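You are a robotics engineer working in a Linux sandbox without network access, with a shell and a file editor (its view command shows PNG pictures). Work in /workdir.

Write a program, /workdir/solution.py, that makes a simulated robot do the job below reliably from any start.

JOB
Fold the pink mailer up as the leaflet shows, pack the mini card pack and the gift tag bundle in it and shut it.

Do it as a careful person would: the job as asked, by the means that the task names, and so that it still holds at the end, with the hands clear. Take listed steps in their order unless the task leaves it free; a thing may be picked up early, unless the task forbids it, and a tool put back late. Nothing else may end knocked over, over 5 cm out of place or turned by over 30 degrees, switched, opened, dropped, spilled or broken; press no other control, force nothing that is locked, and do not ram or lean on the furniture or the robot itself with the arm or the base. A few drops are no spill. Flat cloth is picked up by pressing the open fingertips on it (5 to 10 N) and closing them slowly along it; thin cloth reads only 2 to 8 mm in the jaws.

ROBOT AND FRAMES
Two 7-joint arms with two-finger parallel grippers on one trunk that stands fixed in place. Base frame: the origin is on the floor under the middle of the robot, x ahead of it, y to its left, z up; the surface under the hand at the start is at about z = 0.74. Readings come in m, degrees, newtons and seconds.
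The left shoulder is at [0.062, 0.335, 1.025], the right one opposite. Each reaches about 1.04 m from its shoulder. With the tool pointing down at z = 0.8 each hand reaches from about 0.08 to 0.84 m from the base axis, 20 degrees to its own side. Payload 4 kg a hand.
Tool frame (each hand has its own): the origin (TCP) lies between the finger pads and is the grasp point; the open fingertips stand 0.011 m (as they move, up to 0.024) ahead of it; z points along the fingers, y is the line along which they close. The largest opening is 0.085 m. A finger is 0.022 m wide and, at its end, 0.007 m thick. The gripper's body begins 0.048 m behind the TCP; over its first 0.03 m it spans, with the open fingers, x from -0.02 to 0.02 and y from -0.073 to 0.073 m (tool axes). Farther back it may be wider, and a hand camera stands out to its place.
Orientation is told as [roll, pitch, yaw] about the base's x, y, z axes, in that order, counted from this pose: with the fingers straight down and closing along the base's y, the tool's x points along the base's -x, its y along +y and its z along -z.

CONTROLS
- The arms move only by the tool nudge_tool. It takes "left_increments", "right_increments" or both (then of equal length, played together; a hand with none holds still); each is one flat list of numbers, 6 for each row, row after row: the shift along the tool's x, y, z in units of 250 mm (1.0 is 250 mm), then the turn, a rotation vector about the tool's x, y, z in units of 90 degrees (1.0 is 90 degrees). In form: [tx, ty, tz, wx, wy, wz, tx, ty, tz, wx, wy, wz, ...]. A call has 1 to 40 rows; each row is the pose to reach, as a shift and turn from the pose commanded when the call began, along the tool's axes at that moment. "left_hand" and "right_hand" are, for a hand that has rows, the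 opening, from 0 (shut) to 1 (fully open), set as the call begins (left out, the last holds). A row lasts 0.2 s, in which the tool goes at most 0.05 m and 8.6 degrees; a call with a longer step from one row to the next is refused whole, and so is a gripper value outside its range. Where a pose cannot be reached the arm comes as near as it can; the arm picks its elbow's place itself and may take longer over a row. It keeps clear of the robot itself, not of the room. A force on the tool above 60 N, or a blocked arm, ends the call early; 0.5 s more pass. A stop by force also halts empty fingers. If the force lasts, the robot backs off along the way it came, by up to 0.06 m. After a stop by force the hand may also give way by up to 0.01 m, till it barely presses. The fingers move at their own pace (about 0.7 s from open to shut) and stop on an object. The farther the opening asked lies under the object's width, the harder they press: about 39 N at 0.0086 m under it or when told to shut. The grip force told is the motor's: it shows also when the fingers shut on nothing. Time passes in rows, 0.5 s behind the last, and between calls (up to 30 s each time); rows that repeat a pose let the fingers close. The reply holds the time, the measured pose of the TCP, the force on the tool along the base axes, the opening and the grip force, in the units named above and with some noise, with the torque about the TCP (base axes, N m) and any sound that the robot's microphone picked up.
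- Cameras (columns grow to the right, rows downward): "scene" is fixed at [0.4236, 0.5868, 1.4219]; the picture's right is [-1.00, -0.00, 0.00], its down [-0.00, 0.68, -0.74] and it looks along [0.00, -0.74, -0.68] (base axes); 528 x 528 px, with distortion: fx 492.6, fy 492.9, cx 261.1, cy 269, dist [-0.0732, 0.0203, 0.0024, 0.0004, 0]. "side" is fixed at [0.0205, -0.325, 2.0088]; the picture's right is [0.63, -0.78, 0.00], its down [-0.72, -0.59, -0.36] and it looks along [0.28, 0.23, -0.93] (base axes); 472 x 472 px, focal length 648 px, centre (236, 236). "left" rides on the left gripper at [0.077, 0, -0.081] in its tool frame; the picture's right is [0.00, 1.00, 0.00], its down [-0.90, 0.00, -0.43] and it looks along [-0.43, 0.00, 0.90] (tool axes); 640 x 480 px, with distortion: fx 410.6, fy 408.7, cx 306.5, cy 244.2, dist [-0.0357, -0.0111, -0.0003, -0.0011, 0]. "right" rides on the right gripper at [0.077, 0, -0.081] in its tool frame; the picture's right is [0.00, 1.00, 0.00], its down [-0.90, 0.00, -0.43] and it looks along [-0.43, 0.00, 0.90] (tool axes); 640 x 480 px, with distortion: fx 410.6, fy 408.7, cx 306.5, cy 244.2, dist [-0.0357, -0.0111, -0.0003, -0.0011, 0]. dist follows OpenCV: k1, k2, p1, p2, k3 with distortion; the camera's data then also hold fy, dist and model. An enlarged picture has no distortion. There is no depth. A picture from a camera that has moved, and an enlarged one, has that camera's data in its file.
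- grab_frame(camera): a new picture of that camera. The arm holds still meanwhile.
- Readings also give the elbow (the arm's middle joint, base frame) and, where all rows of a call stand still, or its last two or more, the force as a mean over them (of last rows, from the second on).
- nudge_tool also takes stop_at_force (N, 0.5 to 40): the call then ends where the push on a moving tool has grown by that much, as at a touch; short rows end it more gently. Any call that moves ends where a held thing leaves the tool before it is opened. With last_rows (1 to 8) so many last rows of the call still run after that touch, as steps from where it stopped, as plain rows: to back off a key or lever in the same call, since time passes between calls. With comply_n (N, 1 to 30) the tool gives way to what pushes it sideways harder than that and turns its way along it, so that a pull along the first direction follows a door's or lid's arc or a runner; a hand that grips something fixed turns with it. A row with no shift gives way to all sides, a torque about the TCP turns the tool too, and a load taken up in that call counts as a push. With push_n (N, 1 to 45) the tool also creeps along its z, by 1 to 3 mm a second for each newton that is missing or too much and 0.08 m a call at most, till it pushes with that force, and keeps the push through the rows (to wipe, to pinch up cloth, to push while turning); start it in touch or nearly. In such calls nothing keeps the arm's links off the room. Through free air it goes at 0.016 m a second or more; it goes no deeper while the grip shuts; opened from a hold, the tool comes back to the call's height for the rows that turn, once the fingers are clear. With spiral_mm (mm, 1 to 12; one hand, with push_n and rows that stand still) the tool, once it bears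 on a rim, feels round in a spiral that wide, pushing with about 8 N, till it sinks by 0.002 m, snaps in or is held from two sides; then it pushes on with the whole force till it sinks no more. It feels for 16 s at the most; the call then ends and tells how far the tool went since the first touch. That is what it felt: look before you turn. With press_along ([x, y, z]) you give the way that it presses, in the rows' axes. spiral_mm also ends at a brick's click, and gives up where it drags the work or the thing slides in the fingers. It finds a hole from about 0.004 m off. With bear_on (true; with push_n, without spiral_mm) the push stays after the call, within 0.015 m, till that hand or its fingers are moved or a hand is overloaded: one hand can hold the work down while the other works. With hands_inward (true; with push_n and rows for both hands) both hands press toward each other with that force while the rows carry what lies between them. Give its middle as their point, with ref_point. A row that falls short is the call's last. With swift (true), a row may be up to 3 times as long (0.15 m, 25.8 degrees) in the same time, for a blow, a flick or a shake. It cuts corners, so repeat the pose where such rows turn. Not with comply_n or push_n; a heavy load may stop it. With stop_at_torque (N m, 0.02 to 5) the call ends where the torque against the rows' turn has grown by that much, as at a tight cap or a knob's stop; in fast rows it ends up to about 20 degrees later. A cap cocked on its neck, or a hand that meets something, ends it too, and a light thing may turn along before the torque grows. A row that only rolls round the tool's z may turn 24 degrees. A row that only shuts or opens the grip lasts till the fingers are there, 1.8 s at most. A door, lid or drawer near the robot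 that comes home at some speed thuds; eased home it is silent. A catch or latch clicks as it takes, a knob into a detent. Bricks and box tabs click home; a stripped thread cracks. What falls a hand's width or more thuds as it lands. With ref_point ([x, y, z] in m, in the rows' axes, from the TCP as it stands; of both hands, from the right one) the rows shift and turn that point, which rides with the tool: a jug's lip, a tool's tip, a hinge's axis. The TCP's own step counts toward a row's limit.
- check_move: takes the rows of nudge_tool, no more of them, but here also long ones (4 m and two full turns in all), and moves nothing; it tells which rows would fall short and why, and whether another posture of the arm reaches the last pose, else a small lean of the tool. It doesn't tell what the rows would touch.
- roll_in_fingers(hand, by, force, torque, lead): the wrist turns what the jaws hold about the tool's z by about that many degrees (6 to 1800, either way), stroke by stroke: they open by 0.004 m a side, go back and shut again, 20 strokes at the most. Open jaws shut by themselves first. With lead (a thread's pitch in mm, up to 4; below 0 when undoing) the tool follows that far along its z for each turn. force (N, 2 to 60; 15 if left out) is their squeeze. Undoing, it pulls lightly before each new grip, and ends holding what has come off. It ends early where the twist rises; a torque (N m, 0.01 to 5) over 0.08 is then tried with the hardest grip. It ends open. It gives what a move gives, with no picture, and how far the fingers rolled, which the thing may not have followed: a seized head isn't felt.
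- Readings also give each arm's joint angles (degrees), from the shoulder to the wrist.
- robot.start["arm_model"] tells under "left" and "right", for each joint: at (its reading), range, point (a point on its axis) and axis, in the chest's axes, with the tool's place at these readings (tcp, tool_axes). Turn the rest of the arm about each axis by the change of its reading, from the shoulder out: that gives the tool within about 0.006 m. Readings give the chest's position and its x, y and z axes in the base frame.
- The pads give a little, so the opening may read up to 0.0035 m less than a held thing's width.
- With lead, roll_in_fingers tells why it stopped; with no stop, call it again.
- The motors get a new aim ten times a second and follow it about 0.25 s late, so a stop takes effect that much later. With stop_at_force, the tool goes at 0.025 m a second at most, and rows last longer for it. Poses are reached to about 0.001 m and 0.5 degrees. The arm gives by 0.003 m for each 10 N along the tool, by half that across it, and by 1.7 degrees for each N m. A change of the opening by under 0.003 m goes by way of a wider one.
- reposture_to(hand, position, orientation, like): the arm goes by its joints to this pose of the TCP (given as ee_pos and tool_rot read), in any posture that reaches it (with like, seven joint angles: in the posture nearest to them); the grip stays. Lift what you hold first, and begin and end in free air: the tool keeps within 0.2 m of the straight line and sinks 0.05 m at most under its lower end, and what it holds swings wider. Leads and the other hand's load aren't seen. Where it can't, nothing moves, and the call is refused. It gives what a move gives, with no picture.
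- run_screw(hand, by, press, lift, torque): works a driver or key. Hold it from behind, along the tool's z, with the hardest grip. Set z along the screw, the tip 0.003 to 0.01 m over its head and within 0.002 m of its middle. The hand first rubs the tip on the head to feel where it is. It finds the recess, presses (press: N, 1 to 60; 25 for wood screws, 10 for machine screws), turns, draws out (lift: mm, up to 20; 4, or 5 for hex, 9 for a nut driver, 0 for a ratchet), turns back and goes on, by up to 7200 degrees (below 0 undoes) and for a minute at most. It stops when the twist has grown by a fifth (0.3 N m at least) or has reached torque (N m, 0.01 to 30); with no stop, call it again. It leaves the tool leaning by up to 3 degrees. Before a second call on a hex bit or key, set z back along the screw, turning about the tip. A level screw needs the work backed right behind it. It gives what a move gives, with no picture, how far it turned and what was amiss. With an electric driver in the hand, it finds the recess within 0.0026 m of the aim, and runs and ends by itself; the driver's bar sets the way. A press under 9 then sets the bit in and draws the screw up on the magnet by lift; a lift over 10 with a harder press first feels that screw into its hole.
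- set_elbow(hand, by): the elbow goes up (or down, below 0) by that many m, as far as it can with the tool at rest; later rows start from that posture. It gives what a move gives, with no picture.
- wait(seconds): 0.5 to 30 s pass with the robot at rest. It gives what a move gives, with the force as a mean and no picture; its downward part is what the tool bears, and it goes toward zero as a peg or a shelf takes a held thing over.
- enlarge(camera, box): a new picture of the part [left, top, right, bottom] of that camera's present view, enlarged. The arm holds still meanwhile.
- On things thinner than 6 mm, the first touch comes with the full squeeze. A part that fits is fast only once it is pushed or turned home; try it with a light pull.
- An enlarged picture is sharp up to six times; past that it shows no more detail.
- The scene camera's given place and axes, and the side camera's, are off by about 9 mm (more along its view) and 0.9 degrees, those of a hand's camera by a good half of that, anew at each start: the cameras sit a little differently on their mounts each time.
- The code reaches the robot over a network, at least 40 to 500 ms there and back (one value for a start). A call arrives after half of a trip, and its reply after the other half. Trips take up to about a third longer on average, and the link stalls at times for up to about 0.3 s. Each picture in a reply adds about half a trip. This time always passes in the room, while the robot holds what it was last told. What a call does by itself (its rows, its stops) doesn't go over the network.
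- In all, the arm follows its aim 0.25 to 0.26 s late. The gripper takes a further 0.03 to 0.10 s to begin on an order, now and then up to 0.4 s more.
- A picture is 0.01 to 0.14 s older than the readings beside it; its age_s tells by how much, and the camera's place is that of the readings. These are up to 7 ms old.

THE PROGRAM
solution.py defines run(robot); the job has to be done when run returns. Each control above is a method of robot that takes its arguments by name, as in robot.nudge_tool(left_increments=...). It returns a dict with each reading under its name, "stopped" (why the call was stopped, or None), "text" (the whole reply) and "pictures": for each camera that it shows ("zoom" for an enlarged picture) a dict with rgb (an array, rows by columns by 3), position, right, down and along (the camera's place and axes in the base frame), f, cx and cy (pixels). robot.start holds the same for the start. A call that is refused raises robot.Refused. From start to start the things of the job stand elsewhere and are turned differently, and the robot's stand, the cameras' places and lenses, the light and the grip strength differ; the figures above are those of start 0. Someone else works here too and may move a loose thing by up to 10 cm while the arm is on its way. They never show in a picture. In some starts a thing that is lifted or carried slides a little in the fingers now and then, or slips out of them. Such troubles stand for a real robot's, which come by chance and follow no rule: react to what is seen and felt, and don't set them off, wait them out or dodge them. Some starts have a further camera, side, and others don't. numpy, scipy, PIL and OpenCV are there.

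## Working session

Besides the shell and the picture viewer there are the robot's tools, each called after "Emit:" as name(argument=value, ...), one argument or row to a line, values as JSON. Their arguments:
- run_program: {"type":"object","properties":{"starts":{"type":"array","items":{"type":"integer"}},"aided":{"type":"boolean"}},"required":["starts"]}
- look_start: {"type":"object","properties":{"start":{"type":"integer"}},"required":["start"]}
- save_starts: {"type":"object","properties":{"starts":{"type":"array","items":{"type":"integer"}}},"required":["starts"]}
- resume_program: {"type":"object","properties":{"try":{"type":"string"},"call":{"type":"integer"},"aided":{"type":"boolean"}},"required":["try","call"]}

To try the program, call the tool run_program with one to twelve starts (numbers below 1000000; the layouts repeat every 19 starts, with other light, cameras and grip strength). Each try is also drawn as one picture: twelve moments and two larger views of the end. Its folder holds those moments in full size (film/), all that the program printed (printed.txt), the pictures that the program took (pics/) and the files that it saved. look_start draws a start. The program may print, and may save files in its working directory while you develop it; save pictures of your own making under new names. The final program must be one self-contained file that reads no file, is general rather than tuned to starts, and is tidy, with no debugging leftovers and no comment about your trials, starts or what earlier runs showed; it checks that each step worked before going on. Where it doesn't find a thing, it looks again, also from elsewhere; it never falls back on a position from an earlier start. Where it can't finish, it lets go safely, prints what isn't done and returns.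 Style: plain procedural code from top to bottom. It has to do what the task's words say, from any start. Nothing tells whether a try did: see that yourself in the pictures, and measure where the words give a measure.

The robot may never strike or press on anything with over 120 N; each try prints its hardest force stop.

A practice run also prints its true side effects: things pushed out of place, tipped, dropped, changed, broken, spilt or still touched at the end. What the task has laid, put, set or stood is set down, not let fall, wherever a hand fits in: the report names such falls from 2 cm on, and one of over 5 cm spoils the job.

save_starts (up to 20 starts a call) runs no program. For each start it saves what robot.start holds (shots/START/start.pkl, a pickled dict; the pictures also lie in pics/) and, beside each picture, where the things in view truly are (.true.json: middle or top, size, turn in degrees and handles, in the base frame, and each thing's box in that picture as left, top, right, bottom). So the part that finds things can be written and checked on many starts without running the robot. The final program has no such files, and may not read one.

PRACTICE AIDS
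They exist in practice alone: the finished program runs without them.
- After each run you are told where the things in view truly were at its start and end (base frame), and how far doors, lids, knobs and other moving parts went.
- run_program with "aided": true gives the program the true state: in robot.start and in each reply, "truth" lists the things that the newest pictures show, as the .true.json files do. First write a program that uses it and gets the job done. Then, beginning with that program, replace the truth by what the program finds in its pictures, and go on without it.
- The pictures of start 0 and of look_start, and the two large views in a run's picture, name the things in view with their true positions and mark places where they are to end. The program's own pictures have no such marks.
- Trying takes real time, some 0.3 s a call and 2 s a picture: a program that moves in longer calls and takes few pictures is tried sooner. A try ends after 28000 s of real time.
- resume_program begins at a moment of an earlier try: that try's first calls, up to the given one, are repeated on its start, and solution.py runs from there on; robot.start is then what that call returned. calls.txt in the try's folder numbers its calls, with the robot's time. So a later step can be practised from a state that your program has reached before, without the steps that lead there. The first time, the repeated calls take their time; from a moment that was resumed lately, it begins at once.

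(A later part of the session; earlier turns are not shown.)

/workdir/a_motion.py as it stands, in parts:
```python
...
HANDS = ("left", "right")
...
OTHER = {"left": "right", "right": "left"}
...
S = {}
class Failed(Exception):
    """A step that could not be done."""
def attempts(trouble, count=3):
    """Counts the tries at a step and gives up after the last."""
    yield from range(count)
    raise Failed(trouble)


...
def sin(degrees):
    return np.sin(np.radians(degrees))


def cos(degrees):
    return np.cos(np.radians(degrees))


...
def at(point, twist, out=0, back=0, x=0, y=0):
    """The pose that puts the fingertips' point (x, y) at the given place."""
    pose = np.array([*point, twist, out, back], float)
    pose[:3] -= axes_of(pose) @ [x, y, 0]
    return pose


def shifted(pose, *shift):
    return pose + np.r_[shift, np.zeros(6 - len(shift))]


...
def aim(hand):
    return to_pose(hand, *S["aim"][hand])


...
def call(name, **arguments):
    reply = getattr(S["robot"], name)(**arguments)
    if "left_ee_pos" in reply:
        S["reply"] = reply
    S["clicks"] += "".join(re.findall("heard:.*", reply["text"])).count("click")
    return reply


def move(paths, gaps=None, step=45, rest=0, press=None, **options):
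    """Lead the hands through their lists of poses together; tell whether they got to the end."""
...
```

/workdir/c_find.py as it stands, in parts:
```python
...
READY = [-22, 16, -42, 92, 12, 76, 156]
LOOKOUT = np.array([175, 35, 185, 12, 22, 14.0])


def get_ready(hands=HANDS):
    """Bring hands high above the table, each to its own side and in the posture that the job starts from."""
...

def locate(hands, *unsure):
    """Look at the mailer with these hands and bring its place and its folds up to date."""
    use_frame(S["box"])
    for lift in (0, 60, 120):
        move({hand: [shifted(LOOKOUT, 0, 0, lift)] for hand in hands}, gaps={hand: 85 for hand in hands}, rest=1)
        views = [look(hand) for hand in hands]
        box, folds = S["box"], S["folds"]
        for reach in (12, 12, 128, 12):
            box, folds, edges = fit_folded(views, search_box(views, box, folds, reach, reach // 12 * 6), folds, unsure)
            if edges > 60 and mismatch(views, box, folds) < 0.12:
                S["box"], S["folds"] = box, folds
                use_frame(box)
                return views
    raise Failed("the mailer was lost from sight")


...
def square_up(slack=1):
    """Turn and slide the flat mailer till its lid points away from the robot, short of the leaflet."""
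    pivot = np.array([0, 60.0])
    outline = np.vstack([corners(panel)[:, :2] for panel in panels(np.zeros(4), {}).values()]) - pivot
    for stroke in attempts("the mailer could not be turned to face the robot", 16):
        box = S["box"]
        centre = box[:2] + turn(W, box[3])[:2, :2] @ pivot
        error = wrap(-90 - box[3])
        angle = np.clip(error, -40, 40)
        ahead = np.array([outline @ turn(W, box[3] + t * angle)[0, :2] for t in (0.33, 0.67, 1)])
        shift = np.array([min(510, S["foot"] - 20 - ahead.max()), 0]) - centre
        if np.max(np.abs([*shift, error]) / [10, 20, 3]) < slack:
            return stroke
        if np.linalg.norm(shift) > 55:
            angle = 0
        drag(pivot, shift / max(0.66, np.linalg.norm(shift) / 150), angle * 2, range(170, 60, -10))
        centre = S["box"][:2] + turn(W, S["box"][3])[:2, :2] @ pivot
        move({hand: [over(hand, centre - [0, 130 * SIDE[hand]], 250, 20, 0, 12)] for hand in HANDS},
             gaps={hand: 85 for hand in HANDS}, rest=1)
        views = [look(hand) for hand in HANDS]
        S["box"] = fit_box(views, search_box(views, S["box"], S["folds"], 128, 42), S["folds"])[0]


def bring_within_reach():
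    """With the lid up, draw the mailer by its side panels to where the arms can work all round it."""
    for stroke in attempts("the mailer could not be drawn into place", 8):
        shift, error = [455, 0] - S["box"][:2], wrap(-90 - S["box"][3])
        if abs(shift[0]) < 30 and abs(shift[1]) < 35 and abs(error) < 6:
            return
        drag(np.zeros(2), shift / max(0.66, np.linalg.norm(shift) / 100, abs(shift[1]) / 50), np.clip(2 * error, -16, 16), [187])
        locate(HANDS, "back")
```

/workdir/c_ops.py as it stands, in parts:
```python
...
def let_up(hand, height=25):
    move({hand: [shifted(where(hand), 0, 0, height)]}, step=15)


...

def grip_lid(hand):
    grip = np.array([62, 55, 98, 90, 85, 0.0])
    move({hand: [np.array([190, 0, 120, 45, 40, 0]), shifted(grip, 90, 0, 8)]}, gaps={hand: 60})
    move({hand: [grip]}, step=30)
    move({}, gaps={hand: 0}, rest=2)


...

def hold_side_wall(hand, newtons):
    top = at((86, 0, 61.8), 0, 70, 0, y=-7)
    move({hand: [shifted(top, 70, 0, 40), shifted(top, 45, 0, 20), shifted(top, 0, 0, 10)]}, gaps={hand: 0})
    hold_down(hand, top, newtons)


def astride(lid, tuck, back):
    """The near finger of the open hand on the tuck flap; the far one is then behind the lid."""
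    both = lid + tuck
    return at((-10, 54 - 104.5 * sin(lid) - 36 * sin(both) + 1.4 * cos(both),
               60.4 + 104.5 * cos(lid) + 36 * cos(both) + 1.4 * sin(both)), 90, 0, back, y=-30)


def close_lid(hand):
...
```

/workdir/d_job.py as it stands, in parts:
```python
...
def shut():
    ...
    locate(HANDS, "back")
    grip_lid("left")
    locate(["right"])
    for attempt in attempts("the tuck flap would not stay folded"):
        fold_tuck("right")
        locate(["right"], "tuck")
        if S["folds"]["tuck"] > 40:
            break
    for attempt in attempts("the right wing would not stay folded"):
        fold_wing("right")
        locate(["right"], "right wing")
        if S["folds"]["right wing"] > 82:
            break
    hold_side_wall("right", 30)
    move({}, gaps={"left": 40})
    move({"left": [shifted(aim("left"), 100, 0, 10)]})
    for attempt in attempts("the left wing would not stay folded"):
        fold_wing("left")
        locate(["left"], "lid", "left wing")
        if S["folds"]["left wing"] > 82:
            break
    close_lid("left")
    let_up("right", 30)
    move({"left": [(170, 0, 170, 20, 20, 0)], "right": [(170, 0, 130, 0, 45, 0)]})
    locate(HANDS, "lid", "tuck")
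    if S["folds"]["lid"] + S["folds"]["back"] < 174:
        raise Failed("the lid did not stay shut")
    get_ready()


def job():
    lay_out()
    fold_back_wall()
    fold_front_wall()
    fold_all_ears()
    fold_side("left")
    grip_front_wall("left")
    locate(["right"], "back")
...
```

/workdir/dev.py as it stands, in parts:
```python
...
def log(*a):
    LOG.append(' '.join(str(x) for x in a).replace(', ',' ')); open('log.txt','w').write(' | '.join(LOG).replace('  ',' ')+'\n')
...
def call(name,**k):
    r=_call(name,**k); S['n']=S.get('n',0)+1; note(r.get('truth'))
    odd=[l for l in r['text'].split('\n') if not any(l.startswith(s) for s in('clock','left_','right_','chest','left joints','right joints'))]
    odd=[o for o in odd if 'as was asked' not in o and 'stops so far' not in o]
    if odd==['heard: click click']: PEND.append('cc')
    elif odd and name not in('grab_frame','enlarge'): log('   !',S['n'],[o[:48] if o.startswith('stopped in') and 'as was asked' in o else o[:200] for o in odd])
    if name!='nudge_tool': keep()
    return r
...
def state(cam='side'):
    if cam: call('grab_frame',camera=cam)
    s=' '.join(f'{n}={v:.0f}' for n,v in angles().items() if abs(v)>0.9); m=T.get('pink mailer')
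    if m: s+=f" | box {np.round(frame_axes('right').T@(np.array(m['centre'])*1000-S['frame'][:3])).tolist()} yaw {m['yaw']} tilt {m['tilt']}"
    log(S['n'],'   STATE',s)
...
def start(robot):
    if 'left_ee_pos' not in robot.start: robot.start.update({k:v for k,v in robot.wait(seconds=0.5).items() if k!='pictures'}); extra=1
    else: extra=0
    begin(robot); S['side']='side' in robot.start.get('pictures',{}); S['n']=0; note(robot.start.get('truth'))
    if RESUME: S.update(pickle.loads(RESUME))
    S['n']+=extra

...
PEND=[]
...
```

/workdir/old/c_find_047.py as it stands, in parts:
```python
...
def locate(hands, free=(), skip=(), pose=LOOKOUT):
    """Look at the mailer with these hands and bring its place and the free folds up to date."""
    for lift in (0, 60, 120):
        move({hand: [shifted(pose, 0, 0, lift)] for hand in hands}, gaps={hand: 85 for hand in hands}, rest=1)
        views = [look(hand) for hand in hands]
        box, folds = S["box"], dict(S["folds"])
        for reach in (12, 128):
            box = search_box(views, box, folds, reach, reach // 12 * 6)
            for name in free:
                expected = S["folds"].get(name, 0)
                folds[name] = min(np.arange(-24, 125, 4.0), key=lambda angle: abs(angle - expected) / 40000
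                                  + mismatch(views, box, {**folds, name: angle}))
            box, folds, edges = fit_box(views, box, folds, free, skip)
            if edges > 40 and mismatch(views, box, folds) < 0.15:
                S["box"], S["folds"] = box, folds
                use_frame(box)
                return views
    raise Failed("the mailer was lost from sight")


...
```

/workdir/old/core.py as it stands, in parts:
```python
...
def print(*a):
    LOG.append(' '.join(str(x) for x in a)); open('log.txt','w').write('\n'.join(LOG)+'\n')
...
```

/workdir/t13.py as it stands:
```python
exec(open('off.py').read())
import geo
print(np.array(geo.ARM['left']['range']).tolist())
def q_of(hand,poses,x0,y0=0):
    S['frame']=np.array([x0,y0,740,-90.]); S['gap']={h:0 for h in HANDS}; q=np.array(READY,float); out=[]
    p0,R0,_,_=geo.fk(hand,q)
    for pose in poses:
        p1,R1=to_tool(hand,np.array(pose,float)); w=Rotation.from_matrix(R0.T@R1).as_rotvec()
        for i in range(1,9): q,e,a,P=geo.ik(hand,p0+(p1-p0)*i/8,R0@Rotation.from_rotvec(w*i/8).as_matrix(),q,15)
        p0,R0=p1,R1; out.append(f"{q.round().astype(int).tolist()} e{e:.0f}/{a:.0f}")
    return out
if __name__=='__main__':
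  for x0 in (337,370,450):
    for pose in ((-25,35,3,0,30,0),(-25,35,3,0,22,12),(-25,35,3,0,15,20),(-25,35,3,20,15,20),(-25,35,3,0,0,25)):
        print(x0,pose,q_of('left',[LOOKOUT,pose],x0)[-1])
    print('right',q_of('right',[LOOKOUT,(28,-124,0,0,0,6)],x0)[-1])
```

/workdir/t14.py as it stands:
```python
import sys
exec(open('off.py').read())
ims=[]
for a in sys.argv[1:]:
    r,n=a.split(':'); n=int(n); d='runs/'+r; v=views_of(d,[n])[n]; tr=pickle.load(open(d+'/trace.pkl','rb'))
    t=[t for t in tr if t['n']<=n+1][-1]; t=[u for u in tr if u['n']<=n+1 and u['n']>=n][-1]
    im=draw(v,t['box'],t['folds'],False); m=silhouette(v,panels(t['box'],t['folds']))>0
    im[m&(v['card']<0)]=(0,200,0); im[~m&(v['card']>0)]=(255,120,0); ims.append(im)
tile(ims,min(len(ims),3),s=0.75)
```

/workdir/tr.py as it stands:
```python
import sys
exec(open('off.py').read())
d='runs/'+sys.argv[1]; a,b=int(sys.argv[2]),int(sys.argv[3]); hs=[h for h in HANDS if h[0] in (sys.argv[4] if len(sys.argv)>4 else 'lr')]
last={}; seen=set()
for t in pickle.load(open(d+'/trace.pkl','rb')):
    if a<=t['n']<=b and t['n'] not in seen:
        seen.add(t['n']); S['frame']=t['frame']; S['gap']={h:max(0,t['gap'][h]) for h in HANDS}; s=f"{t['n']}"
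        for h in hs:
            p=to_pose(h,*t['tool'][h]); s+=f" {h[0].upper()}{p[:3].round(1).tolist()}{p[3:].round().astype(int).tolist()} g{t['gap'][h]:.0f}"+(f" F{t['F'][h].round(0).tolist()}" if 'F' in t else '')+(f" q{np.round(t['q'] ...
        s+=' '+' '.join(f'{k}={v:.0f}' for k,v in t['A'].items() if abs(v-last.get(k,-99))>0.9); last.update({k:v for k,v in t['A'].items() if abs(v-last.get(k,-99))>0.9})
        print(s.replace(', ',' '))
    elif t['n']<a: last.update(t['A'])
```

Emit:
run_program(
  starts=[0,2,3,8],
  aided=true,
)

```text
start 0: the program ran to its end; ended at 591 s after 319 calls; force stops 0; side effects: none; picture: runs/051_start0/film.png
truly, at the start (base frame, m): pink mailer middle [0.383, -0.1, 0.741], turned -101.0 degrees; mini card pack middle [0.458, 0.218, 0.749], turned 52.0 degrees; pink mailer inside top [0.387, -0.101, 0.743], turned -101.0 degrees; gift tag bundle middle [0.439, -0.39, 0.749], turned 19.0 degrees; pink mailer right back ear middle [0.443, -0.222, 0.741], turned to 0.0 degrees (shut 90.0, open 0.0); pink mailer right lid wing middle [0.527, -0.229, 0.741], turned to 0.0 degrees (shut 90.0, open 0.0); pink mailer right inner wall middle [0.348, -0.28, 0.741], turned to 0.0 degrees (shut 90.0, open 0.0); pink mailer right wall top middle [0.354, -0.248, 0.741], turned to 0.0 degrees (shut 90.0, open 0.0); pink mailer right outer wall middle [0.361, -0.216, 0.741], turned to -0.0 degrees (shut 90.0, open 0.0); pink mailer left back ear middle [0.485, -0.009, 0.741], turned to 0.0 degrees (shut 90.0, open 0.0); pink mailer left lid wing middle [0.565, -0.035, 0.741], turned to 0.0 degrees (shut 90.0, open 0.0); mailer leaflet middle [0.765, -0.033, 0.873], turned -98.0 degrees; pink mailer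 left inner wall middle [0.419, 0.08, 0.741], turned to 0.0 degrees (shut 90.0, open 0.0); pink mailer left wall top middle [0.412, 0.048, 0.741], turned to 0.0 degrees (shut 90.0, open 0.0); pink mailer left outer wall middle [0.406, 0.016, 0.741], turned to -0.0 degrees (shut 90.0, open 0.0); pink mailer back wall middle [0.465, -0.116, 0.741], turned to -0.0 degrees (shut 90.0, open 0.0)
truly, at the end (base frame, m): pink mailer middle [0.443, 0.001, 0.741], turned -90.0 degrees; mini card pack middle [0.44, 0.035, 0.752], turned 0.0 degrees; pink mailer inside top [0.447, 0.001, 0.743], turned -90.0 degrees; gift tag bundle middle [0.444, -0.038, 0.752], turned -179.0 degrees; pink mailer right wall top middle [0.443, -0.084, 0.8], turned to 92.8 degrees (shut 90.0, open 0.0); pink mailer left wall top middle [0.442, 0.086, 0.801], turned to 89.2 degrees (shut 90.0, open 0.0); pink mailer right outer wall middle [0.443, -0.087, 0.771], turned to 89.5 degrees (shut 90.0, open 0.0); pink mailer right back ear middle [0.473, -0.084, 0.769], turned to 89.5 degrees (shut 90.0, open 0.0); pink mailer left back ear middle [0.472, 0.087, 0.769], turned to 89.5 degrees (shut 90.0, open 0.0); pink mailer left outer wall middle [0.442, 0.09, 0.771], turned to 89.5 degrees (shut 90.0, open 0.0); pink mailer right lid wing middle [0.444, -0.076, 0.777], turned to 89.1 degrees (shut 90.0, open 0.0); pink mailer left lid wing middle [0.443, 0.078, 0.777], turned to 91.1 degrees (shut 90.0, open 0.0); pink mailer right inner wall middle [0.443, -0.08, 0.771], turned to 86.5 degrees (shut 90.0, open 0.0); pink mailer left inner wall middle [0.442, 0.083, 0.772], turned to 90.1 degrees (shut 90.0, open 0.0); pink mailer right front ear middle [0.412, -0.084, 0.771], turned to 89.4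 degrees (shut 90.0, open 0.0); pink mailer left front ear middle [0.41, 0.086, 0.771], turned to 89.4 degrees (shut 90.0, open 0.0)
truly, parts that move: pink mailer right back ear turns from 90 (shut) to 0 (open) degrees: 0 at the start, -33 to 172 on the way, 89.5 at the end; pink mailer right lid wing turns from 90 (shut) to 0 (open) degrees: 0 at the start, 0 to 156.1 on the way, 89.1 at the end; pink mailer right inner wall turns from 90 (shut) to 0 (open) degrees: 0 at the start, 0 to 110.2 on the way, 86.5 at the end; pink mailer right wall top turns from 90 (shut) to 0 (open) degrees: 0 at the start, -0.1 to 93.1 on the way, 92.8 at the end; pink mailer right outer wall turns from 90 (shut) to 0 (open) degrees: -0 at the start, -0 to 90.4 on the way, 89.5 at the end; pink mailer left back ear turns from 90 (shut) to 0 (open) degrees: 0 at the start, -33 to 172 on the way, 89.5 at the end; pink mailer left lid wing turns from 90 (shut) to 0 (open) degrees: 0 at the start, -0.9 to 159.6 on the way, 91.1 at the end; pink mailer left inner wall turns from 90 (shut) to 0 (open) degrees: 0 at the start, 0 to 109.5 on the way, 90.1 at the end

start 2: the program ran to its end; ended at 543 s after 298 calls; force stops 0; side effects: none; picture: runs/051_start2/film.png
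truly, at the start (base frame, m): pink mailer middle [0.487, 0.086, 0.741], turned -74.0 degrees; mini card pack middle [0.656, 0.43, 0.749], turned 143.0 degrees; pink mailer inside top [0.491, 0.087, 0.743], turned -74.0 degrees; gift tag bundle middle [0.491, -0.33, 0.749], turned -11.0 degrees; pink mailer left inner wall middle [0.436, 0.262, 0.741], turned to 0.0 degrees (shut 90.0, open 0.0); pink mailer left wall top middle [0.445, 0.231, 0.741], turned to 0.0 degrees (shut 90.0, open 0.0); pink mailer left outer wall middle [0.454, 0.199, 0.741], turned to -0.0 degrees (shut 90.0, open 0.0); pink mailer left back ear middle [0.536, 0.214, 0.741], turned to 0.0 degrees (shut 90.0, open 0.0); pink mailer right front ear middle [0.439, -0.041, 0.741], turned to -0.0 degrees (shut 90.0, open 0.0); pink mailer right inner wall middle [0.539, -0.089, 0.741], turned to 0.0 degrees (shut 90.0, open 0.0); pink mailer right wall top middle [0.53, -0.059, 0.741], turned to 0.0 degrees (shut 90.0, open 0.0); pink mailer left front ear middle [0.378, 0.167, 0.741], turned to -0.0 degrees (shut 90.0, open 0.0); pink mailer right outer wall middle [0.52, -0.027, 0.741], turned to -0.0 degrees (shut 90.0, open 0.0); pink mailer left lid wing middle [0.619, 0.228, 0.741], turned to 0.0 degrees (shut 90.0, open 0.0); pink mailer front wall middle [0.407, 0.063, 0.741], turned to 0.0 degrees (shut 90.0, open 0.0); pink mailer right back ear middle [0.597, 0.005, 0.741], turned to 0.0 degrees (shut 90.0, open 0.0)
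truly, at the end (base frame, m): pink mailer middle [0.434, 0.008, 0.741], turned -84.0 degrees; mini card pack middle [0.434, 0.044, 0.752], turned 6.0 degrees; pink mailer inside top [0.438, 0.008, 0.743], turned -84.0 degrees; gift tag bundle middle [0.436, -0.029, 0.752], turned -174.0 degrees; pink mailer left wall top middle [0.426, 0.093, 0.8], turned to 91.0 degrees (shut 90.0, open 0.0); pink mailer right wall top middle [0.443, -0.077, 0.8], turned to 90.7 degrees (shut 90.0, open 0.0); pink mailer left outer wall middle [0.425, 0.096, 0.771], turned to 89.5 degrees (shut 90.0, open 0.0); pink mailer left lid wing middle [0.427, 0.084, 0.777], turned to 91.3 degrees (shut 90.0, open 0.0); pink mailer left back ear middle [0.455, 0.096, 0.769], turned to 89.5 degrees (shut 90.0, open 0.0); pink mailer left inner wall middle [0.426, 0.089, 0.771], turned to 88.3 degrees (shut 90.0, open 0.0); pink mailer left front ear middle [0.394, 0.089, 0.771], turned to 89.4 degrees (shut 90.0, open 0.0); pink mailer right outer wall middle [0.444, -0.08, 0.771], turned to 89.5 degrees (shut 90.0, open 0.0); pink mailer right front ear middle [0.412, -0.08, 0.771], turned to 89.4 degrees (shut 90.0, open 0.0); pink mailer right lid wing middle [0.443, -0.069, 0.777], turned to 89.9 degrees (shut 90.0, open 0.0); pink mailer right inner wall middle [0.443, -0.073, 0.771], turned to 88.6 degrees (shut 90.0, open 0.0); pink mailer right back ear middle [0.473, -0.074, 0.769], turned to 89.5 degrees (shut 90.0, open 0.0)
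truly, parts that move: pink mailer left inner wall turns from 90 (shut) to 0 (open) degrees: 0 at the start, 0 to 109.7 on the way, 88.3 at the end; pink mailer left wall top turns from 90 (shut) to 0 (open) degrees: 0 at the start, -0.8 to 95.6 on the way, 91 at the end; pink mailer left outer wall turns from 90 (shut) to 0 (open) degrees: -0 at the start, -0.1 to 90.4 on the way, 89.5 at the end; pink mailer left back ear turns from 90 (shut) to 0 (open) degrees: 0 at the start, -33.4 to 171.6 on the way, 89.5 at the end; pink mailer right front ear turns from 90 (shut) to 0 (open) degrees: -0 at the start, -50.9 to 170.5 on the way, 89.4 at the end; pink mailer right inner wall turns from 90 (shut) to 0 (open) degrees: 0 at the start, 0 to 109.7 on the way, 88.6 at the end; pink mailer right wall top turns from 90 (shut) to 0 (open) degrees: 0 at the start, 0 to 95.5 on the way, 90.7 at the end; pink mailer left front ear turns from 90 (shut) to 0 (open) degrees: -0 at the start, -50.9 to 171.8 on the way, 89.4 at the end

start 3: the program ran to its end; ended at 578 s after 301 calls; force stops 0; side effects: card mailer lid is still touched; card mailer left dust is still touched; picture: runs/051_start3/film.png
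truly, at the start (base frame, m): pink mailer middle [0.478, -0.097, 0.741], turned -58.0 degrees; mini card pack middle [0.358, 0.314, 0.749], turned -133.0 degrees; pink mailer inside top [0.482, -0.095, 0.743], turned -58.0 degrees; gift tag bundle middle [0.46, -0.333, 0.749], turned -111.0 degrees; pink mailer left lid wing middle [0.565, 0.076, 0.741], turned to 0.0 degrees (shut 90.0, open 0.0); pink mailer left back ear middle [0.489, 0.039, 0.741], turned to 0.0 degrees (shut 90.0, open 0.0); pink mailer lid middle [0.618, -0.008, 0.741], turned to -0.0 degrees (shut 90.0, open 0.0); pink mailer back wall middle [0.549, -0.052, 0.741], turned to -0.0 degrees (shut 90.0, open 0.0); pink mailer left outer wall middle [0.415, 0.003, 0.741], turned to -0.0 degrees (shut 90.0, open 0.0); pink mailer left wall top middle [0.397, 0.031, 0.741], turned to 0.0 degrees (shut 90.0, open 0.0); pink mailer left inner wall middle [0.38, 0.058, 0.741], turned to 0.0 degrees (shut 90.0, open 0.0); pink mailer tuck flap middle [0.684, 0.034, 0.741], turned to -0.0 degrees (shut 90.0, open 0.0); pink mailer right front ear middle [0.467, -0.232, 0.741], turned to -0.0 degrees (shut 90.0, open 0.0); pink mailer right outer wall middle [0.542, -0.196, 0.741], turned to -0.0 degrees (shut 90.0, open 0.0); pink mailer right wall top middle [0.559, -0.224, 0.741], turned to 0.0 degrees (shut 90.0, open 0.0); pink mailer right inner wall middle [0.577, -0.251, 0.741], turned to 0.0 degrees (shut 90.0, open 0.0)
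truly, at the end (base frame, m): pink mailer middle [0.441, -0.002, 0.741], turned -91.0 degrees; mini card pack middle [0.433, 0.03, 0.752], turned 180.0 degrees; pink mailer inside top [0.445, -0.002, 0.743], turned -91.0 degrees; gift tag bundle middle [0.436, -0.048, 0.752], turned 2.0 degrees; pink mailer left lid wing middle [0.5, 0.095, 0.853], turned to 2.8 degrees (shut 90.0, open 0.0); pink mailer left wall top middle [0.442, 0.083, 0.8], turned to 91.3 degrees (shut 90.0, open 0.0); pink mailer left back ear middle [0.475, 0.082, 0.771], turned to 89.4 degrees (shut 90.0, open 0.0); pink mailer left outer wall middle [0.442, 0.086, 0.771], turned to 89.5 degrees (shut 90.0, open 0.0); pink mailer left inner wall middle [0.442, 0.079, 0.771], turned to 88.0 degrees (shut 90.0, open 0.0); pink mailer lid middle [0.499, -0.003, 0.853], turned to 3.9 degrees (shut 90.0, open 0.0); pink mailer left front ear middle [0.41, 0.083, 0.771], turned to 89.4 degrees (shut 90.0, open 0.0); pink mailer right lid wing middle [0.497, -0.102, 0.853], turned to 0.8 degrees (shut 90.0, open 0.0); pink mailer back wall middle [0.497, -0.003, 0.771], turned to 85.7 degrees (shut 90.0, open 0.0); pink mailer tuck flap middle [0.479, -0.003, 0.921], turned to 51.2 degrees (shut 90.0, open 0.0); pink mailer front wall middle [0.385, -0.001, 0.771], turned to 87.0 degrees (shut 90.0, open 0.0); pink mailer right wall top middle [0.439, -0.088, 0.8], turned to 92.8 degrees (shut 90.0, open 0.0)
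truly, parts that move: pink mailer left lid wing turns from 90 (shut) to 0 (open) degrees: 0 at the start, -0.8 to 20.9 on the way, 2.8 at the end; pink mailer left back ear turns from 90 (shut) to 0 (open) degrees: 0 at the start, -39.1 to 171.4 on the way, 89.4 at the end; pink mailer lid turns from 90 (shut) to 0 (open) degrees: -0 at the start, -0 to 8.2 on the way, 3.9 at the end; pink mailer back wall turns from 90 (shut) to 0 (open) degrees: -0 at the start, -0.1 to 151.2 on the way, 85.7 at the end; pink mailer left outer wall turns from 90 (shut) to 0 (open) degrees: -0 at the start, -0.1 to 90.4 on the way, 89.5 at the end; pink mailer left wall top turns from 90 (shut) to 0 (open) degrees: 0 at the start, -0.8 to 96.4 on the way, 91.3 at the end; pink mailer left inner wall turns from 90 (shut) to 0 (open) degrees: 0 at the start, 0 to 110.2 on the way, 88 at the end; pink mailer tuck flap turns from 90 (shut) to 0 (open) degrees: -0 at the start, -0 to 103.1 on the way, 51.2 at the end

start 8: the program ran to its end; ended at 621 s after 312 calls; force stops 0; side effects: none; picture: runs/051_start8/film.png
truly, at the start (base frame, m): pink mailer middle [0.487, 0.004, 0.741], turned 133.0 degrees; mini card pack middle [0.381, 0.27, 0.749], turned 111.0 degrees; pink mailer inside top [0.484, 0.001, 0.743], turned 133.0 degrees; gift tag bundle middle [0.418, -0.365, 0.749], turned -138.0 degrees; pink mailer right front ear middle [0.474, 0.14, 0.741], turned to -0.0 degrees (shut 90.0, open 0.0); pink mailer left lid wing middle [0.432, -0.181, 0.741], turned to 0.0 degrees (shut 90.0, open 0.0); pink mailer left back ear middle [0.5, -0.131, 0.741], turned to 0.0 degrees (shut 90.0, open 0.0); pink mailer right wall top middle [0.385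, 0.115, 0.741], turned to 0.0 degrees (shut 90.0, open 0.0); pink mailer right inner wall middle [0.363, 0.139, 0.741], turned to 0.0 degrees (shut 90.0, open 0.0); pink mailer right outer wall middle [0.407, 0.091, 0.741], turned to -0.0 degrees (shut 90.0, open 0.0); pink mailer left inner wall middle [0.611, -0.131, 0.741], turned to 0.0 degrees (shut 90.0, open 0.0); pink mailer left wall top middle [0.589, -0.107, 0.741], turned to 0.0 degrees (shut 90.0, open 0.0); pink mailer front wall middle [0.548, 0.06, 0.741], turned to 0.0 degrees (shut 90.0, open 0.0); pink mailer left outer wall middle [0.567, -0.083, 0.741], turned to -0.0 degrees (shut 90.0, open 0.0); pink mailer lid middle [0.365, -0.108, 0.741], turned to -0.0 degrees (shut 90.0, open 0.0); pink mailer back wall middle [0.426, -0.053, 0.741], turned to -0.0 degrees (shut 90.0, open 0.0)
truly, at the end (base frame, m): pink mailer middle [0.452, 0.004, 0.741], turned -89.0 degrees; mini card pack middle [0.449, 0.039, 0.752], turned 1.0 degrees; pink mailer inside top [0.456, 0.004, 0.743], turned -89.0 degrees; gift tag bundle middle [0.452, -0.035, 0.752], turned 1.0 degrees; pink mailer left wall top middle [0.451, 0.089, 0.801], turned to 90.3 degrees (shut 90.0, open 0.0); pink mailer right wall top middle [0.453, -0.082, 0.8], turned to 92.6 degrees (shut 90.0, open 0.0); pink mailer left outer wall middle [0.451, 0.092, 0.771], turned to 89.5 degrees (shut 90.0, open 0.0); pink mailer left lid wing middle [0.451, 0.08, 0.777], turned to 91.1 degrees (shut 90.0, open 0.0); pink mailer left front ear middle [0.419, 0.088, 0.771], turned to 89.4 degrees (shut 90.0, open 0.0); pink mailer right outer wall middle [0.453, -0.085, 0.771], turned to 89.5 degrees (shut 90.0, open 0.0); pink mailer left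 inner wall middle [0.451, 0.085, 0.771], turned to 89.0 degrees (shut 90.0, open 0.0); pink mailer right front ear middle [0.422, -0.082, 0.771], turned to 89.4 degrees (shut 90.0, open 0.0); pink mailer right lid wing middle [0.454, -0.073, 0.777], turned to 90.3 degrees (shut 90.0, open 0.0); pink mailer right inner wall middle [0.453, -0.078, 0.771], turned to 86.7 degrees (shut 90.0, open 0.0); pink mailer left back ear middle [0.48, 0.089, 0.769], turned to 89.5 degrees (shut 90.0, open 0.0); pink mailer right back ear middle [0.483, -0.081, 0.769], turned to 89.5 degrees (shut 90.0, open 0.0)
truly, parts that move: pink mailer right front ear turns from 90 (shut) to 0 (open) degrees: -0 at the start, -55.9 to 171.8 on the way, 89.4 at the end; pink mailer left lid wing turns from 90 (shut) to 0 (open) degrees: 0 at the start, -0.7 to 159.6 on the way, 91.1 at the end; pink mailer left back ear turns from 90 (shut) to 0 (open) degrees: 0 at the start, -36.3 to 168 on the way, 89.5 at the end; pink mailer right wall top turns from 90 (shut) to 0 (open) degrees: 0 at the start, -0.1 to 97.5 on the way, 92.6 at the end; pink mailer right inner wall turns from 90 (shut) to 0 (open) degrees: 0 at the start, 0 to 109.3 on the way, 86.7 at the end; pink mailer right outer wall turns from 90 (shut) to 0 (open) degrees: -0 at the start, -0.1 to 90.4 on the way, 89.5 at the end; pink mailer left inner wall turns from 90 (shut) to 0 (open) degrees: 0 at the start, 0 to 109.3 on the way, 89 at the end; pink mailer left wall top turns from 90 (shut) to 0 (open) degrees: 0 at the start, -0.8 to 97.8 on the way, 90.3 at the end
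```

```bash
cd /workdir && ./lg 4 | sed 's/.*stbawa/.../'
```

```text
06:19:51
runs/051_start0
... >@177 m4 B=87 Lbe=88 Lfe=88 | rasi.l >@188 m3 Li=22 |  ! 197 ['heard: click click'] | rosi.l lasi.l >@207 m4 B=85 Li=88/90 Lo=90 | grfrwa.l >@212 box[449 0 -89] err[-0.5 1.2 -0.0] m3 | rasi.r >@223 box[448 1 -89] err[-0.7 1.1 -0.0] m3 Ri=27 |  ! 232 ['heard: click click'] | rosi.r lasi.r >@242 m4 Ri=88 Ro=89 | pick@249 w54.4 [379 450 19 54] | in_fingers@251 -11.697043409208433 [[-32 4 104 89 12] [390 -15 18 -72 0]] | put_in@258 [([-33 3 21 -90 74] [-34 3 21 -90 0])] | pick@264 w47.9 [388 448 20 161] | in_fingers@266 -7.115923717954715 [[-34 3 21 -90 0] [39 2 101 89 13]] | put_in@273 [([38 5 21 90 57] [40 5 21 89 0])] | >@278 m4 | grli.l >@283 box[442 2 -89] err[0.1 1.6 -0.1] m5 lid=4 | fotu.r >@289 box[442 2 -90] err[-0.5 1.2 -0.3] m5 tuck=50 | fowi.r >@295 m5 Rw=91/89 | hosiwa.r fowi.l >@306 m5 B=91 lid=-1 Lw=91 | clli.l >@318 m3 F=90 lid=83 tuck=88 | FAILED the lid did not stay shut | 319  STATE Lfe=89 Lbe=90 Lo=90 Lt=89 Li=90 Lw=91 Rfe=89 Rbe=90 Ro=90 Rt=93 Ri=86 Rw=89 | box [0.0 1.0 1.0] yaw -90.0 tilt 0
runs/051_start2
... >@153 m4 B=88 Lbe=87 Lfe=88 | rasi.l >@164 m3 Li=21 |  ! 173 ['heard: click click'] | rosi.l lasi.l >@183 m4 B=86 lid=-0 Li=88 Lo=89 | grfrwa.l >@188 m3 | rasi.r >@199 box[439 8 -84] err[1.1 0.4 0.0] m4 Ri=26 |  ! 208 ['heard: click click'] | rosi.r lasi.r >@218 m4 Ri=88 Ro=90 | pick@225 w54.5 [427 665 21 144] | in_fingers@227 -9.557126278903766 [[-34 5 102 -89 12] [394 -1 18 73 0]] | put_in@234 [([-35 5 21 -90 73] [-35 5 21 90 0])] | pick@240 w47.8 [385 490 18 191] | in_fingers@242 -12.006934979175043 [[-35 5 21 90 0] [37 1 106 90 11]] | put_in@249 [([35 1 21 90 68] [36 1 21 90 0])] | >@254 m4 | grli.l >@259 box[435 8 -83] m4 lid=3 | fotu.r >@265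 m5 B=89/85 lid=-1/4 tuck=54 | fowi.r >@271 m5 B=85 lid=5 tuck=52 Rw=91 | hosiwa.r fowi.l >@282 m5 B=90 lid=-0 Lw=92 | clli.l >@294 m2 F=90 lid=83 tuck=90 | DONE 543s | 298  STATE Lfe=89 Lbe=90 Lo=90 Lt=91 Li=88 Lw=91 Rfe=89 Rbe=90 Ro=90 Rt=91 Ri=89 Rw=90 | box [-8.0 434.0 1.0] yaw -84.0 tilt 0
runs/051_start3
... >@170 m4 B=88 Lbe=88 Lfe=88 | rasi.l >@181 m3 Li=22 |  ! 190 ['heard: click click'] | rosi.l lasi.l >@200 box[447 0 -89] err[-0.9 1.3 -0.2] m4 B=86 Li=88 Lo=90 | grfrwa.l >@205 box[446 1 -89] err[-1.7 1.7 -0.2] m3 | rasi.r >@216 box[446 1 -89] err[-1.6 1.6 -0.2] m3 Ri=25 |  ! 225 ['heard: click click'] | rosi.r lasi.r >@235 box[447 1 -89] err[-1.1 1.7 -0.4] m4 Ri=88/86 Ro=89 | pick@242 w54.5 [385 357 19 47] | in_fingers@244 -10.565654755822493 [[-32 3 105 -90 12] [401 -1 18 -20 0]] | put_in@251 [([-34 3 21 -89 65] [-33 3 21 -89 0])] | pick@257 w48.6 [388 452 19 109] | in_fingers@259 -11.204930781928852 [[-33 3 21 -89 0] [36 4 106 -90 12]] | put_in@266 [([35 0 21 -90 59] [37 2 21 89 0])] | >@271 box[447 1 -89] err[-1.1 1.6 -0.4] m4 | grli.l >@276 box[442 1 -89] err[-0.8 1.8 0.1] m5 | fotu.r >@282 box[442 1 -89] err[-1.0 1.5 -0.4] m5 tuck=51 | fowi.r >@288 box[440 1 -90] err[-0.7 1.3 0.3] m5 lid=5 | fowi.r >@294 box[440 0 -91] err[-0.6 1.6 0.1] m4 | fowi.r >@300 box[439 -1 -91] err[-0.9 1.1 -0.1] m5 | FAILED the right wing would not stay folded | 301  STATE F=87 B=86 lid=4 tuck=51 Lfe=89 Lbe=89 Lo=90 Lt=91 Li=88 Lw=3 Rt=93 | box [1.0 2.0 1.0] yaw -91.0 tilt 0
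runs/051_start8
... >@167 m3 B=89 Lbe=86 Lfe=89 | rasi.l >@178 m3 Li=23 |  ! 187 ['heard: click click'] | rosi.l lasi.l >@197 m3 B=87 lid=-0 Li=88 Lo=90 | grfrwa.l >@202 m3 | rasi.r >@213 m3 Ri=27 |  ! 222 ['heard: click click'] | rosi.r lasi.r >@232 m4 Ri=88 Ro=91 | pick@239 w54.3 [391 385 20 111] | in_fingers@241 -9.26082196149055 [[-34 1 105 90 12] [364 -44 18 -49 0]] | put_in@248 [([-36 2 21 89 70] [-35 2 21 90 0])] | pick@254 w47.9 [359 426 20 137] | in_fingers@256 -9.011219060170816 [[-35 2 21 90 0] [38 1 105 90 12]] | put_in@263 [([40 2 21 90 61] [38 3 21 90 0])] | >@268 m4 | grli.l >@273 box[451 0 -89] m5 B=89/86 lid=-1/4 | fotu.r >@279 m5 B=90/86 lid=-2/4 tuck=54/52 | fowi.r >@285 box[451 0 -89] err[0.1 -1.1 0.3] m4 B=87 lid=3 tuck=51 Rw=92 | hosiwa.r fowi.l >@296 box[452 2 -89] err[0.2 1.2 0.0] m5 B=91 lid=-1 Lw=91 | clli.l >@308 m2 F=90 lid=84 tuck=89 | DONE 620s | 312  STATE Lfe=89 Lbe=90 Lo=90 Lt=90 Li=89 Lw=91 Rfe=89 Rbe=90 Ro=90 Rt=93 Ri=87 Rw=90 | box [-4.0 452.0 1.0] yaw -89.0 tilt 0
```

```bash
cd /workdir && sed -i "s/if odd==\['heard: click click'\]/if odd and odd[0].startswith('heard: click click') and len(odd)==1/" dev.py && python3 tr.py 051_start3 272 288 lr q | cut -c1-230; python3 tr.py 051_start8 279 285 r q; python3 t14.py 051_start0:317 051_start0:318 051_start3:288
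```

```text
272 L[152.3 55.2 106.2][90 85 0] g60 F[1.0 -0.0 -0.0] q[-47 81 -45 98 -38 56 144] R[174.1 35.3 184.4][12 22 14] g85 F[-0.0 -0.0 1.0] q[-20 41 -42 86 1 70 152] 
273 L[62.2 54.7 98.3][90 85 0] g60 F[-0.0 -1.0 -1.0] q[-40 85 -50 101 -44 43 148] R[174.2 35.3 184.3][12 22 14] g85 F[0.0 -1.0 0.0] q[-20 41 -42 86 1 70 152] 
274 L[62.1 54.9 98.3][90 85 0] g3 F[-0.0 -0.0 1.0] q[-40 85 -50 102 -44 44 148] R[174.1 35.3 184.3][12 22 14] g85 F[-1.0 0.0 0.0] q[-20 41 -42 86 1 70 152] lid=4 Lw=-1
275 L[62.0 54.7 98.3][90 85 0] g3 F[-1.0 0.0 0.0] q[-40 85 -50 102 -44 44 148] R[174.1 35.3 184.3][12 22 14] g85 F[-0.0 0.0 1.0] q[-20 41 -42 86 1 70 152] 
276 L[62.0 54.7 98.3][90 85 0] g3 F[-1.0 0.0 0.0] q[-40 85 -50 102 -44 44 148] R[174.1 35.3 184.3][12 22 14] g85 F[-0.0 0.0 1.0] q[-20 41 -42 86 1 70 152] 
277 L[61.4 59.9 98.3][90 85 0] g3 F[-0.0 0.0 -1.0] q[-40 85 -50 102 -44 44 148] R[-0.1 84.8 202.3][0 0 0] g0 F[0.0 -1.0 -1.0] q[19 44 -35 63 24 80 131] 
278 L[60.9 58.6 98.2][89 85 1] g3 F[-1.0 -2.0 0.0] q[-40 85 -49 101 -43 44 148] R[-0.7 7.5 157.3][0 0 0] g0 F[1.0 1.0 4.0] q[19 38 -36 83 24 66 122] tuck=103 Lw=2
279 L[61.5 59.7 98.3][90 85 0] g3 F[-0.0 -1.0 -1.0] q[-40 85 -50 102 -44 44 148] R[-0.6 38.6 205.1][0 0 0] g0 F[0.0 1.0 0.0] q[19 39 -37 72 23 76 127] tuck=52 Lw=0
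280 L[61.7 59.9 98.2][90 85 0] g3 F[0.0 1.0 1.0] q[-40 85 -50 101 -43 44 148] R[171.2 1.0 214.6][0 20 0] g0 F[0.0 1.0 0.0] q[-31 25 -52 103 0 55 164] 
281 L[61.6 59.9 98.2][90 85 0] g3 F[0.0 0.0 0.0] q[-40 85 -50 101 -43 44 148] R[175.6 35.0 184.0][12 22 14] g85 F[0.0 0.0 -1.0] q[-21 41 -43 86 2 70 152] 
282 L[61.6 59.9 98.2][90 85 0] g3 F[0.0 0.0 0.0] q[-40 85 -50 101 -43 44 148] R[175.6 35.0 184.0][12 22 14] g85 F[0.0 0.0 -1.0] q[-21 41 -43 86 2 70 152] 
283 L[61.4 59.6 98.3][90 85 0] g3 F[-1.0 -1.0 -0.0] q[-40 85 -50 101 -43 44 148] R[100.4 81.9 119.3][0 72 10] g0 F[1.0 1.0 1.0] q[-45 100 -89 88 29 56 162] 
284 L[63.0 59.0 98.1][89 85 1] g7 F[4.0 -1.0 -0.0] q[-40 85 -49 101 -43 45 148] R[45.9 35.4 121.3][0 72 -18] g0 F[4.0 2.0 0.0] q[-49 92 -73 123 72 2 133] Lw=19 Rw=5
285 L[63.0 59.1 98.2][89 85 1] g7 F[3.0 -1.0 -0.0] q[-40 85 -49 101 -43 45 148] R[45.9 35.4 121.3][0 72 -18] g0 F[4.0 1.0 1.0] q[-49 92 -73 123 72 2 133] 
286 L[61.7 59.6 98.2][90 85 0] g3 F[-0.0 0.0 1.0] q[-40 85 -50 101 -43 44 148] R[190.1 9.2 159.7][5 45 5] g0 F[-0.0 0.0 0.0] q[-54 76 -93 105 39 60 136] Lw=2 Rw=1
287 L[61.6 59.5 98.2][90 85 0] g3 F[-0.0 -0.0 0.0] q[-40 85 -50 101 -43 44 148] R[175.5 34.4 184.3][12 22 14] g85 F[0.0 0.0 0.0] q[-33 61 -83 87 35 78 122] 
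288 L[61.6 59.5 98.2][90 85 0] g3 F[-0.0 -0.0 0.0] q[-40 85 -50 101 -43 44 148] R[175.5 34.4 184.3][12 22 14] g85 F[0.0 0.0 0.0] q[-33 61 -83 87 35 78 122] 
279 R[175.3 35.2 184.8][12 22 14] g85 F[1.0 -1.0 2.0] q[-20 42 -42 85 2 70 152] 
280 R[100.8 84.3 119.4][0 72 10] g0 F[1.0 0.0 -0.0] q[-44 100 -89 86 30 58 162] 
281 R[46.2 36.3 119.4][0 72 -18] g0 F[1.0 -1.0 1.0] q[-49 92 -74 121 57 4 148] Rw=156
282 R[46.7 36.8 119.3][0 72 -18] g0 F[2.0 -1.0 1.0] q[-49 92 -74 121 57 4 148] Rw=158
283 R[190.5 10.0 160.0][5 45 5] g0 F[1.0 0.0 -0.0] q[-54 74 -90 103 36 59 139] Rw=90
284 R[174.9 35.3 184.8][12 22 14] g85 F[1.0 0.0 -0.0] q[-31 60 -79 85 33 78 125] 
285 R[174.9 35.3 184.8][12 22 14] g85 F[1.0 0.0 -0.0] q[-31 60 -79 85 33 78 125] 
```

View /workdir/v/a.png

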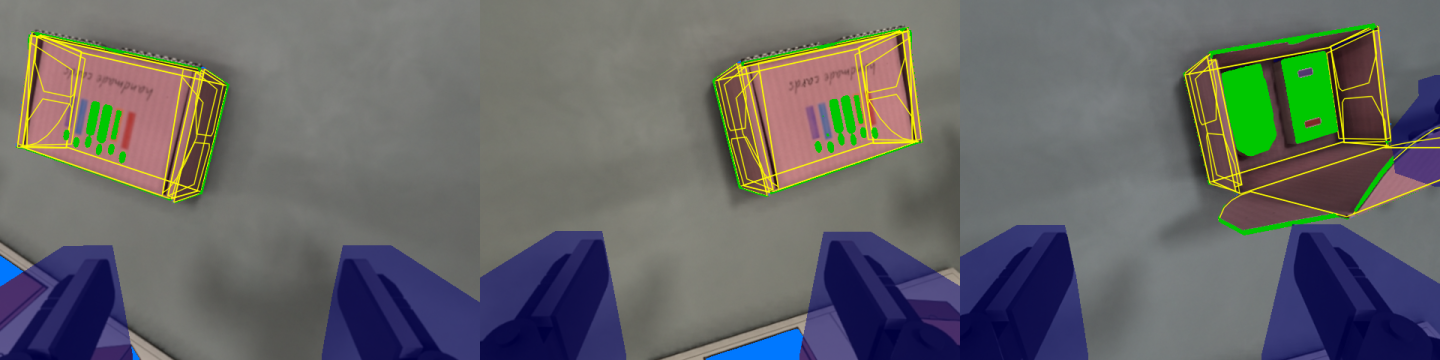

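```bash
cd /workdir && python3 - <<'EOF'
s=open('c_ops.py').read()
a=s.index('def grip_lid'); b=s.index('def hold_side_wall')
s=s[:a]+'''def lid_plane(height):
    """How far back the upright lid stands at this height."""
    back, lid = S["folds"]["back"], S["folds"]["lid"]
    return 54 + 59 * cos(back) + (height - 60) * cos(back + lid)


def grip_lid(hand):
    grip = np.array([59, lid_plane(96), 96, 90, 85, 0.0])
    move({hand: [np.array([190, 0, 120, 45, 40, 0]), shifted(grip, 90, 0, 8)]}, gaps={hand: 60})
    move({hand: [grip]}, step=30)
    move({}, gaps={hand: 0}, rest=2)


def on_tuck(plane, angle, x):
    """Fingertips on the outer face of the tuck flap of the upright lid, with the flap at this angle."""
    return at((0, plane - 37 * sin(angle) + 1.4 * cos(angle), 164.9 + 37 * cos(angle) + 1.4 * sin(angle)), 0, x=x)


def fold_tuck(hand):
    """Crease the tuck flap, but only so far that it still springs out a little."""
    path = [on_tuck(aim(OTHER[hand])[1], angle, x) for angle, x in ((0, 11), (30, 11), (60, 11), (90, 0), (108, -11))]
    move({hand: [np.array([120, -10, 200, 0, 0, 0]), shifted(path[0], 50, -30, 40), shifted(path[0], 0, 18, 35),
                 shifted(path[0], 0, 18)]}, gaps={hand: 0})
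    move({hand: path}, step=15)
    move({hand: [path[-2], shifted(path[-3], 0, 5, 20)]}, step=20)
    move({hand: [(170, 0, 215, 0, 20, 0)]})
    S["folds"]["tuck"] = 53


def on_wing(angle, out, back):
    """Fingertips on the outer face of a wing of the upright lid, with the wing at this angle."""
    reach = 1.4 + 11 * abs(cos(angle)) + 2 * abs(sin(angle))
    return np.array([77 + 34 * cos(angle) + reach * sin(angle), lid_plane(120) - 34 * sin(angle) + reach * cos(angle),
                     120, 0, out, back])


def fold_wing(hand):
    path = [on_wing(*row) for row in ((-30, 72, 10), (0, 72, 10), (30, 72, 5), (60, 72, 0), (90, 72, -5), (125, 72, -12),
                                      (150, 72, -18), (170, 72, -18))]
    move({hand: [np.array([175, 0, 150, 0, 50, 0]), shifted(path[0], 60, 10), path[0]]}, gaps={hand: 0})
    move({hand: path[1:]}, step=15)
    call("wait", seconds=3)
    move({hand: [path[6], path[5], path[4], shifted(path[4], 50, -10), (190, 10, 160, 5, 45, 5)]}, step=25)
    S["folds"][hand + " wing"] = 92


'''+s[b:]
open('c_ops.py','w').write(s)
s=open('c_find.py').read()
s=s.replace('def locate(hands, *unsure):','def locate(hands, *unsure, pose=LOOKOUT):').replace('[shifted(LOOKOUT, 0, 0, lift)]','[shifted(pose, 0, 0, lift)]')
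s=s.replace('LOOKOUT = np.array([175, 35, 185, 12, 22, 14.0])','LOOKOUT = np.array([175, 35, 185, 12, 22, 14.0])\nSIDELONG = np.array([195, 5, 115, 0, 62, 0.0])')
s=s.replace('min(510, S["foot"]','min(528, S["foot"]').replace('[455, 0] - S["box"][:2]','[467, 0] - S["box"][:2]').replace('abs(shift[0]) < 30 and abs(shift[1]) < 35','abs(shift[0]) < 18 and abs(shift[1]) < 25')
open('c_find.py','w').write(s)
s=open('d_job.py').read()
a=s.index('    for attempt in attempts("the right wing'); b=s.index('def job')
s=s[:a]+'''    move({}, gaps={"left": 40})
    move({"left": [shifted(aim("left"), 100, 0, 10), (170, 10, 110, 30, 70, 0)]})
    for hand in ("right", "left"):
        hold_side_wall(OTHER[hand], 30)
        locate([hand], "lid")
        for attempt in attempts("the %s wing would not stay folded" % hand):
            fold_wing(hand)
            locate([hand], "lid", hand + " wing")
            if S["folds"][hand + " wing"] > 82:
                break
        if hand == "right":
            let_up("left", 15)
            move({"left": [(170, 0, 100, 0, 60, 0)]})
    close_lid("left")
    let_up("right", 30)
    move({"left": [(170, 0, 170, 20, 20, 0)], "right": [(170, 0, 130, 0, 45, 0)]})
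    locate(HANDS, "lid", "tuck", pose=SIDELONG)
    if S["folds"]["lid"] + S["folds"]["back"] < 176:
        raise Failed("the lid did not stay shut")
    get_ready()


'''+s[b:]
open('d_job.py','w').write(s)
EOF
cat > t15.py <<'EOF'
__name__='x'
exec(open('t13.py').read())
S['folds']=dict(back=87,lid=1)
for x0 in (450,467,485):
    print(x0)
    print(' wing',q_of('right',[LOOKOUT,(175,0,150,0,50,0),on_wing(-30,72,10),on_wing(90,72,-5),on_wing(170,72,-18)],x0)[2:])
    print(' lid',q_of('left',[LOOKOUT,(150,-10,200,30,30,0),astride(0,52,24),astride(0,85,24),astride(20,105,26),astride(30,106,25)],x0)[2:])
    print(' side',q_of('left',[LOOKOUT,SIDELONG],x0)[1:],q_of('left',[LOOKOUT,at((86,0,61.8),0,70,0,y=-7)],x0)[1:])
EOF
python3 t15.py; cat > e.py <<'EOF'
def run(robot):
    start(robot)
    try: shut(); log(*PEND,'DONE',f"{S['reply']['clock']:.0f}s"); state('left')
    except (Failed,robot.Refused) as e: log(*PEND,'FAILED',e); state('scene')
EOF
./mk 051_start3 266
```

```text
[[-175.0, 175.0], [-126.0, 126.0], [-175.0, 175.0], [2.0, 145.0], [-175.0, 175.0], [-117.0, 117.0], [-175.0, 175.0]]
450
 wing ['[-44, 105, -97, 87, 39, 60, 155] e0/0', '[-54, 102, -87, 114, 51, 32, 149] e0/0', '[-49, 91, -73, 122, 64, 2, 141] e0/0']
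 lid ['[26, 59, -16, 36, 0, 106, 53] e0/0', '[26, 59, -17, 41, 0, 101, 53] e0/0', '[25, 57, -17, 51, -1, 94, 53] e0/0', '[25, 56, -17, 57, -1, 89, 52] e0/0']
 side ['[-64, 93, -88, 109, 40, 51, 155] e0/0'] ['[-54, 103, -80, 113, 47, 33, 155] e0/0']
467
 wing ['[-42, 105, -98, 83, 40, 63, 155] e0/0', '[-52, 102, -88, 110, 50, 34, 150] e0/0', '[-48, 94, -76, 119, 62, 7, 143] e0/0']
 lid ['[26, 63, -16, 27, 0, 110, 54] e0/0', '[26, 62, -16, 34, 0, 105, 54] e0/0', '[25, 60, -17, 46, -1, 97, 53] e0/0', '[25, 58, -17, 52, -1, 92, 53] e0/0']
 side ['[-62, 94, -89, 106, 40, 52, 156] e0/0'] ['[-53, 103, -82, 110, 46, 35, 156] e0/0']
485
 wing ['[-40, 106, -100, 79, 40, 65, 156] e0/0', '[-51, 103, -90, 107, 50, 37, 151] e0/0', '[-48, 97, -79, 115, 62, 11, 145] e0/0']
 lid ['[27, 69, -15, 14, 0, 117, 55] e3/1', '[26, 66, -15, 25, 0, 110, 55] e0/0', '[25, 62, -16, 39, -1, 101, 54] e0/0', '[25, 60, -16, 47, -1, 95, 54] e0/0']
 side ['[-60, 94, -90, 103, 40, 54, 156] e0/0'] ['[-51, 104, -83, 106, 46, 38, 156] e0/0']
/workdir/runs/051_start3
```

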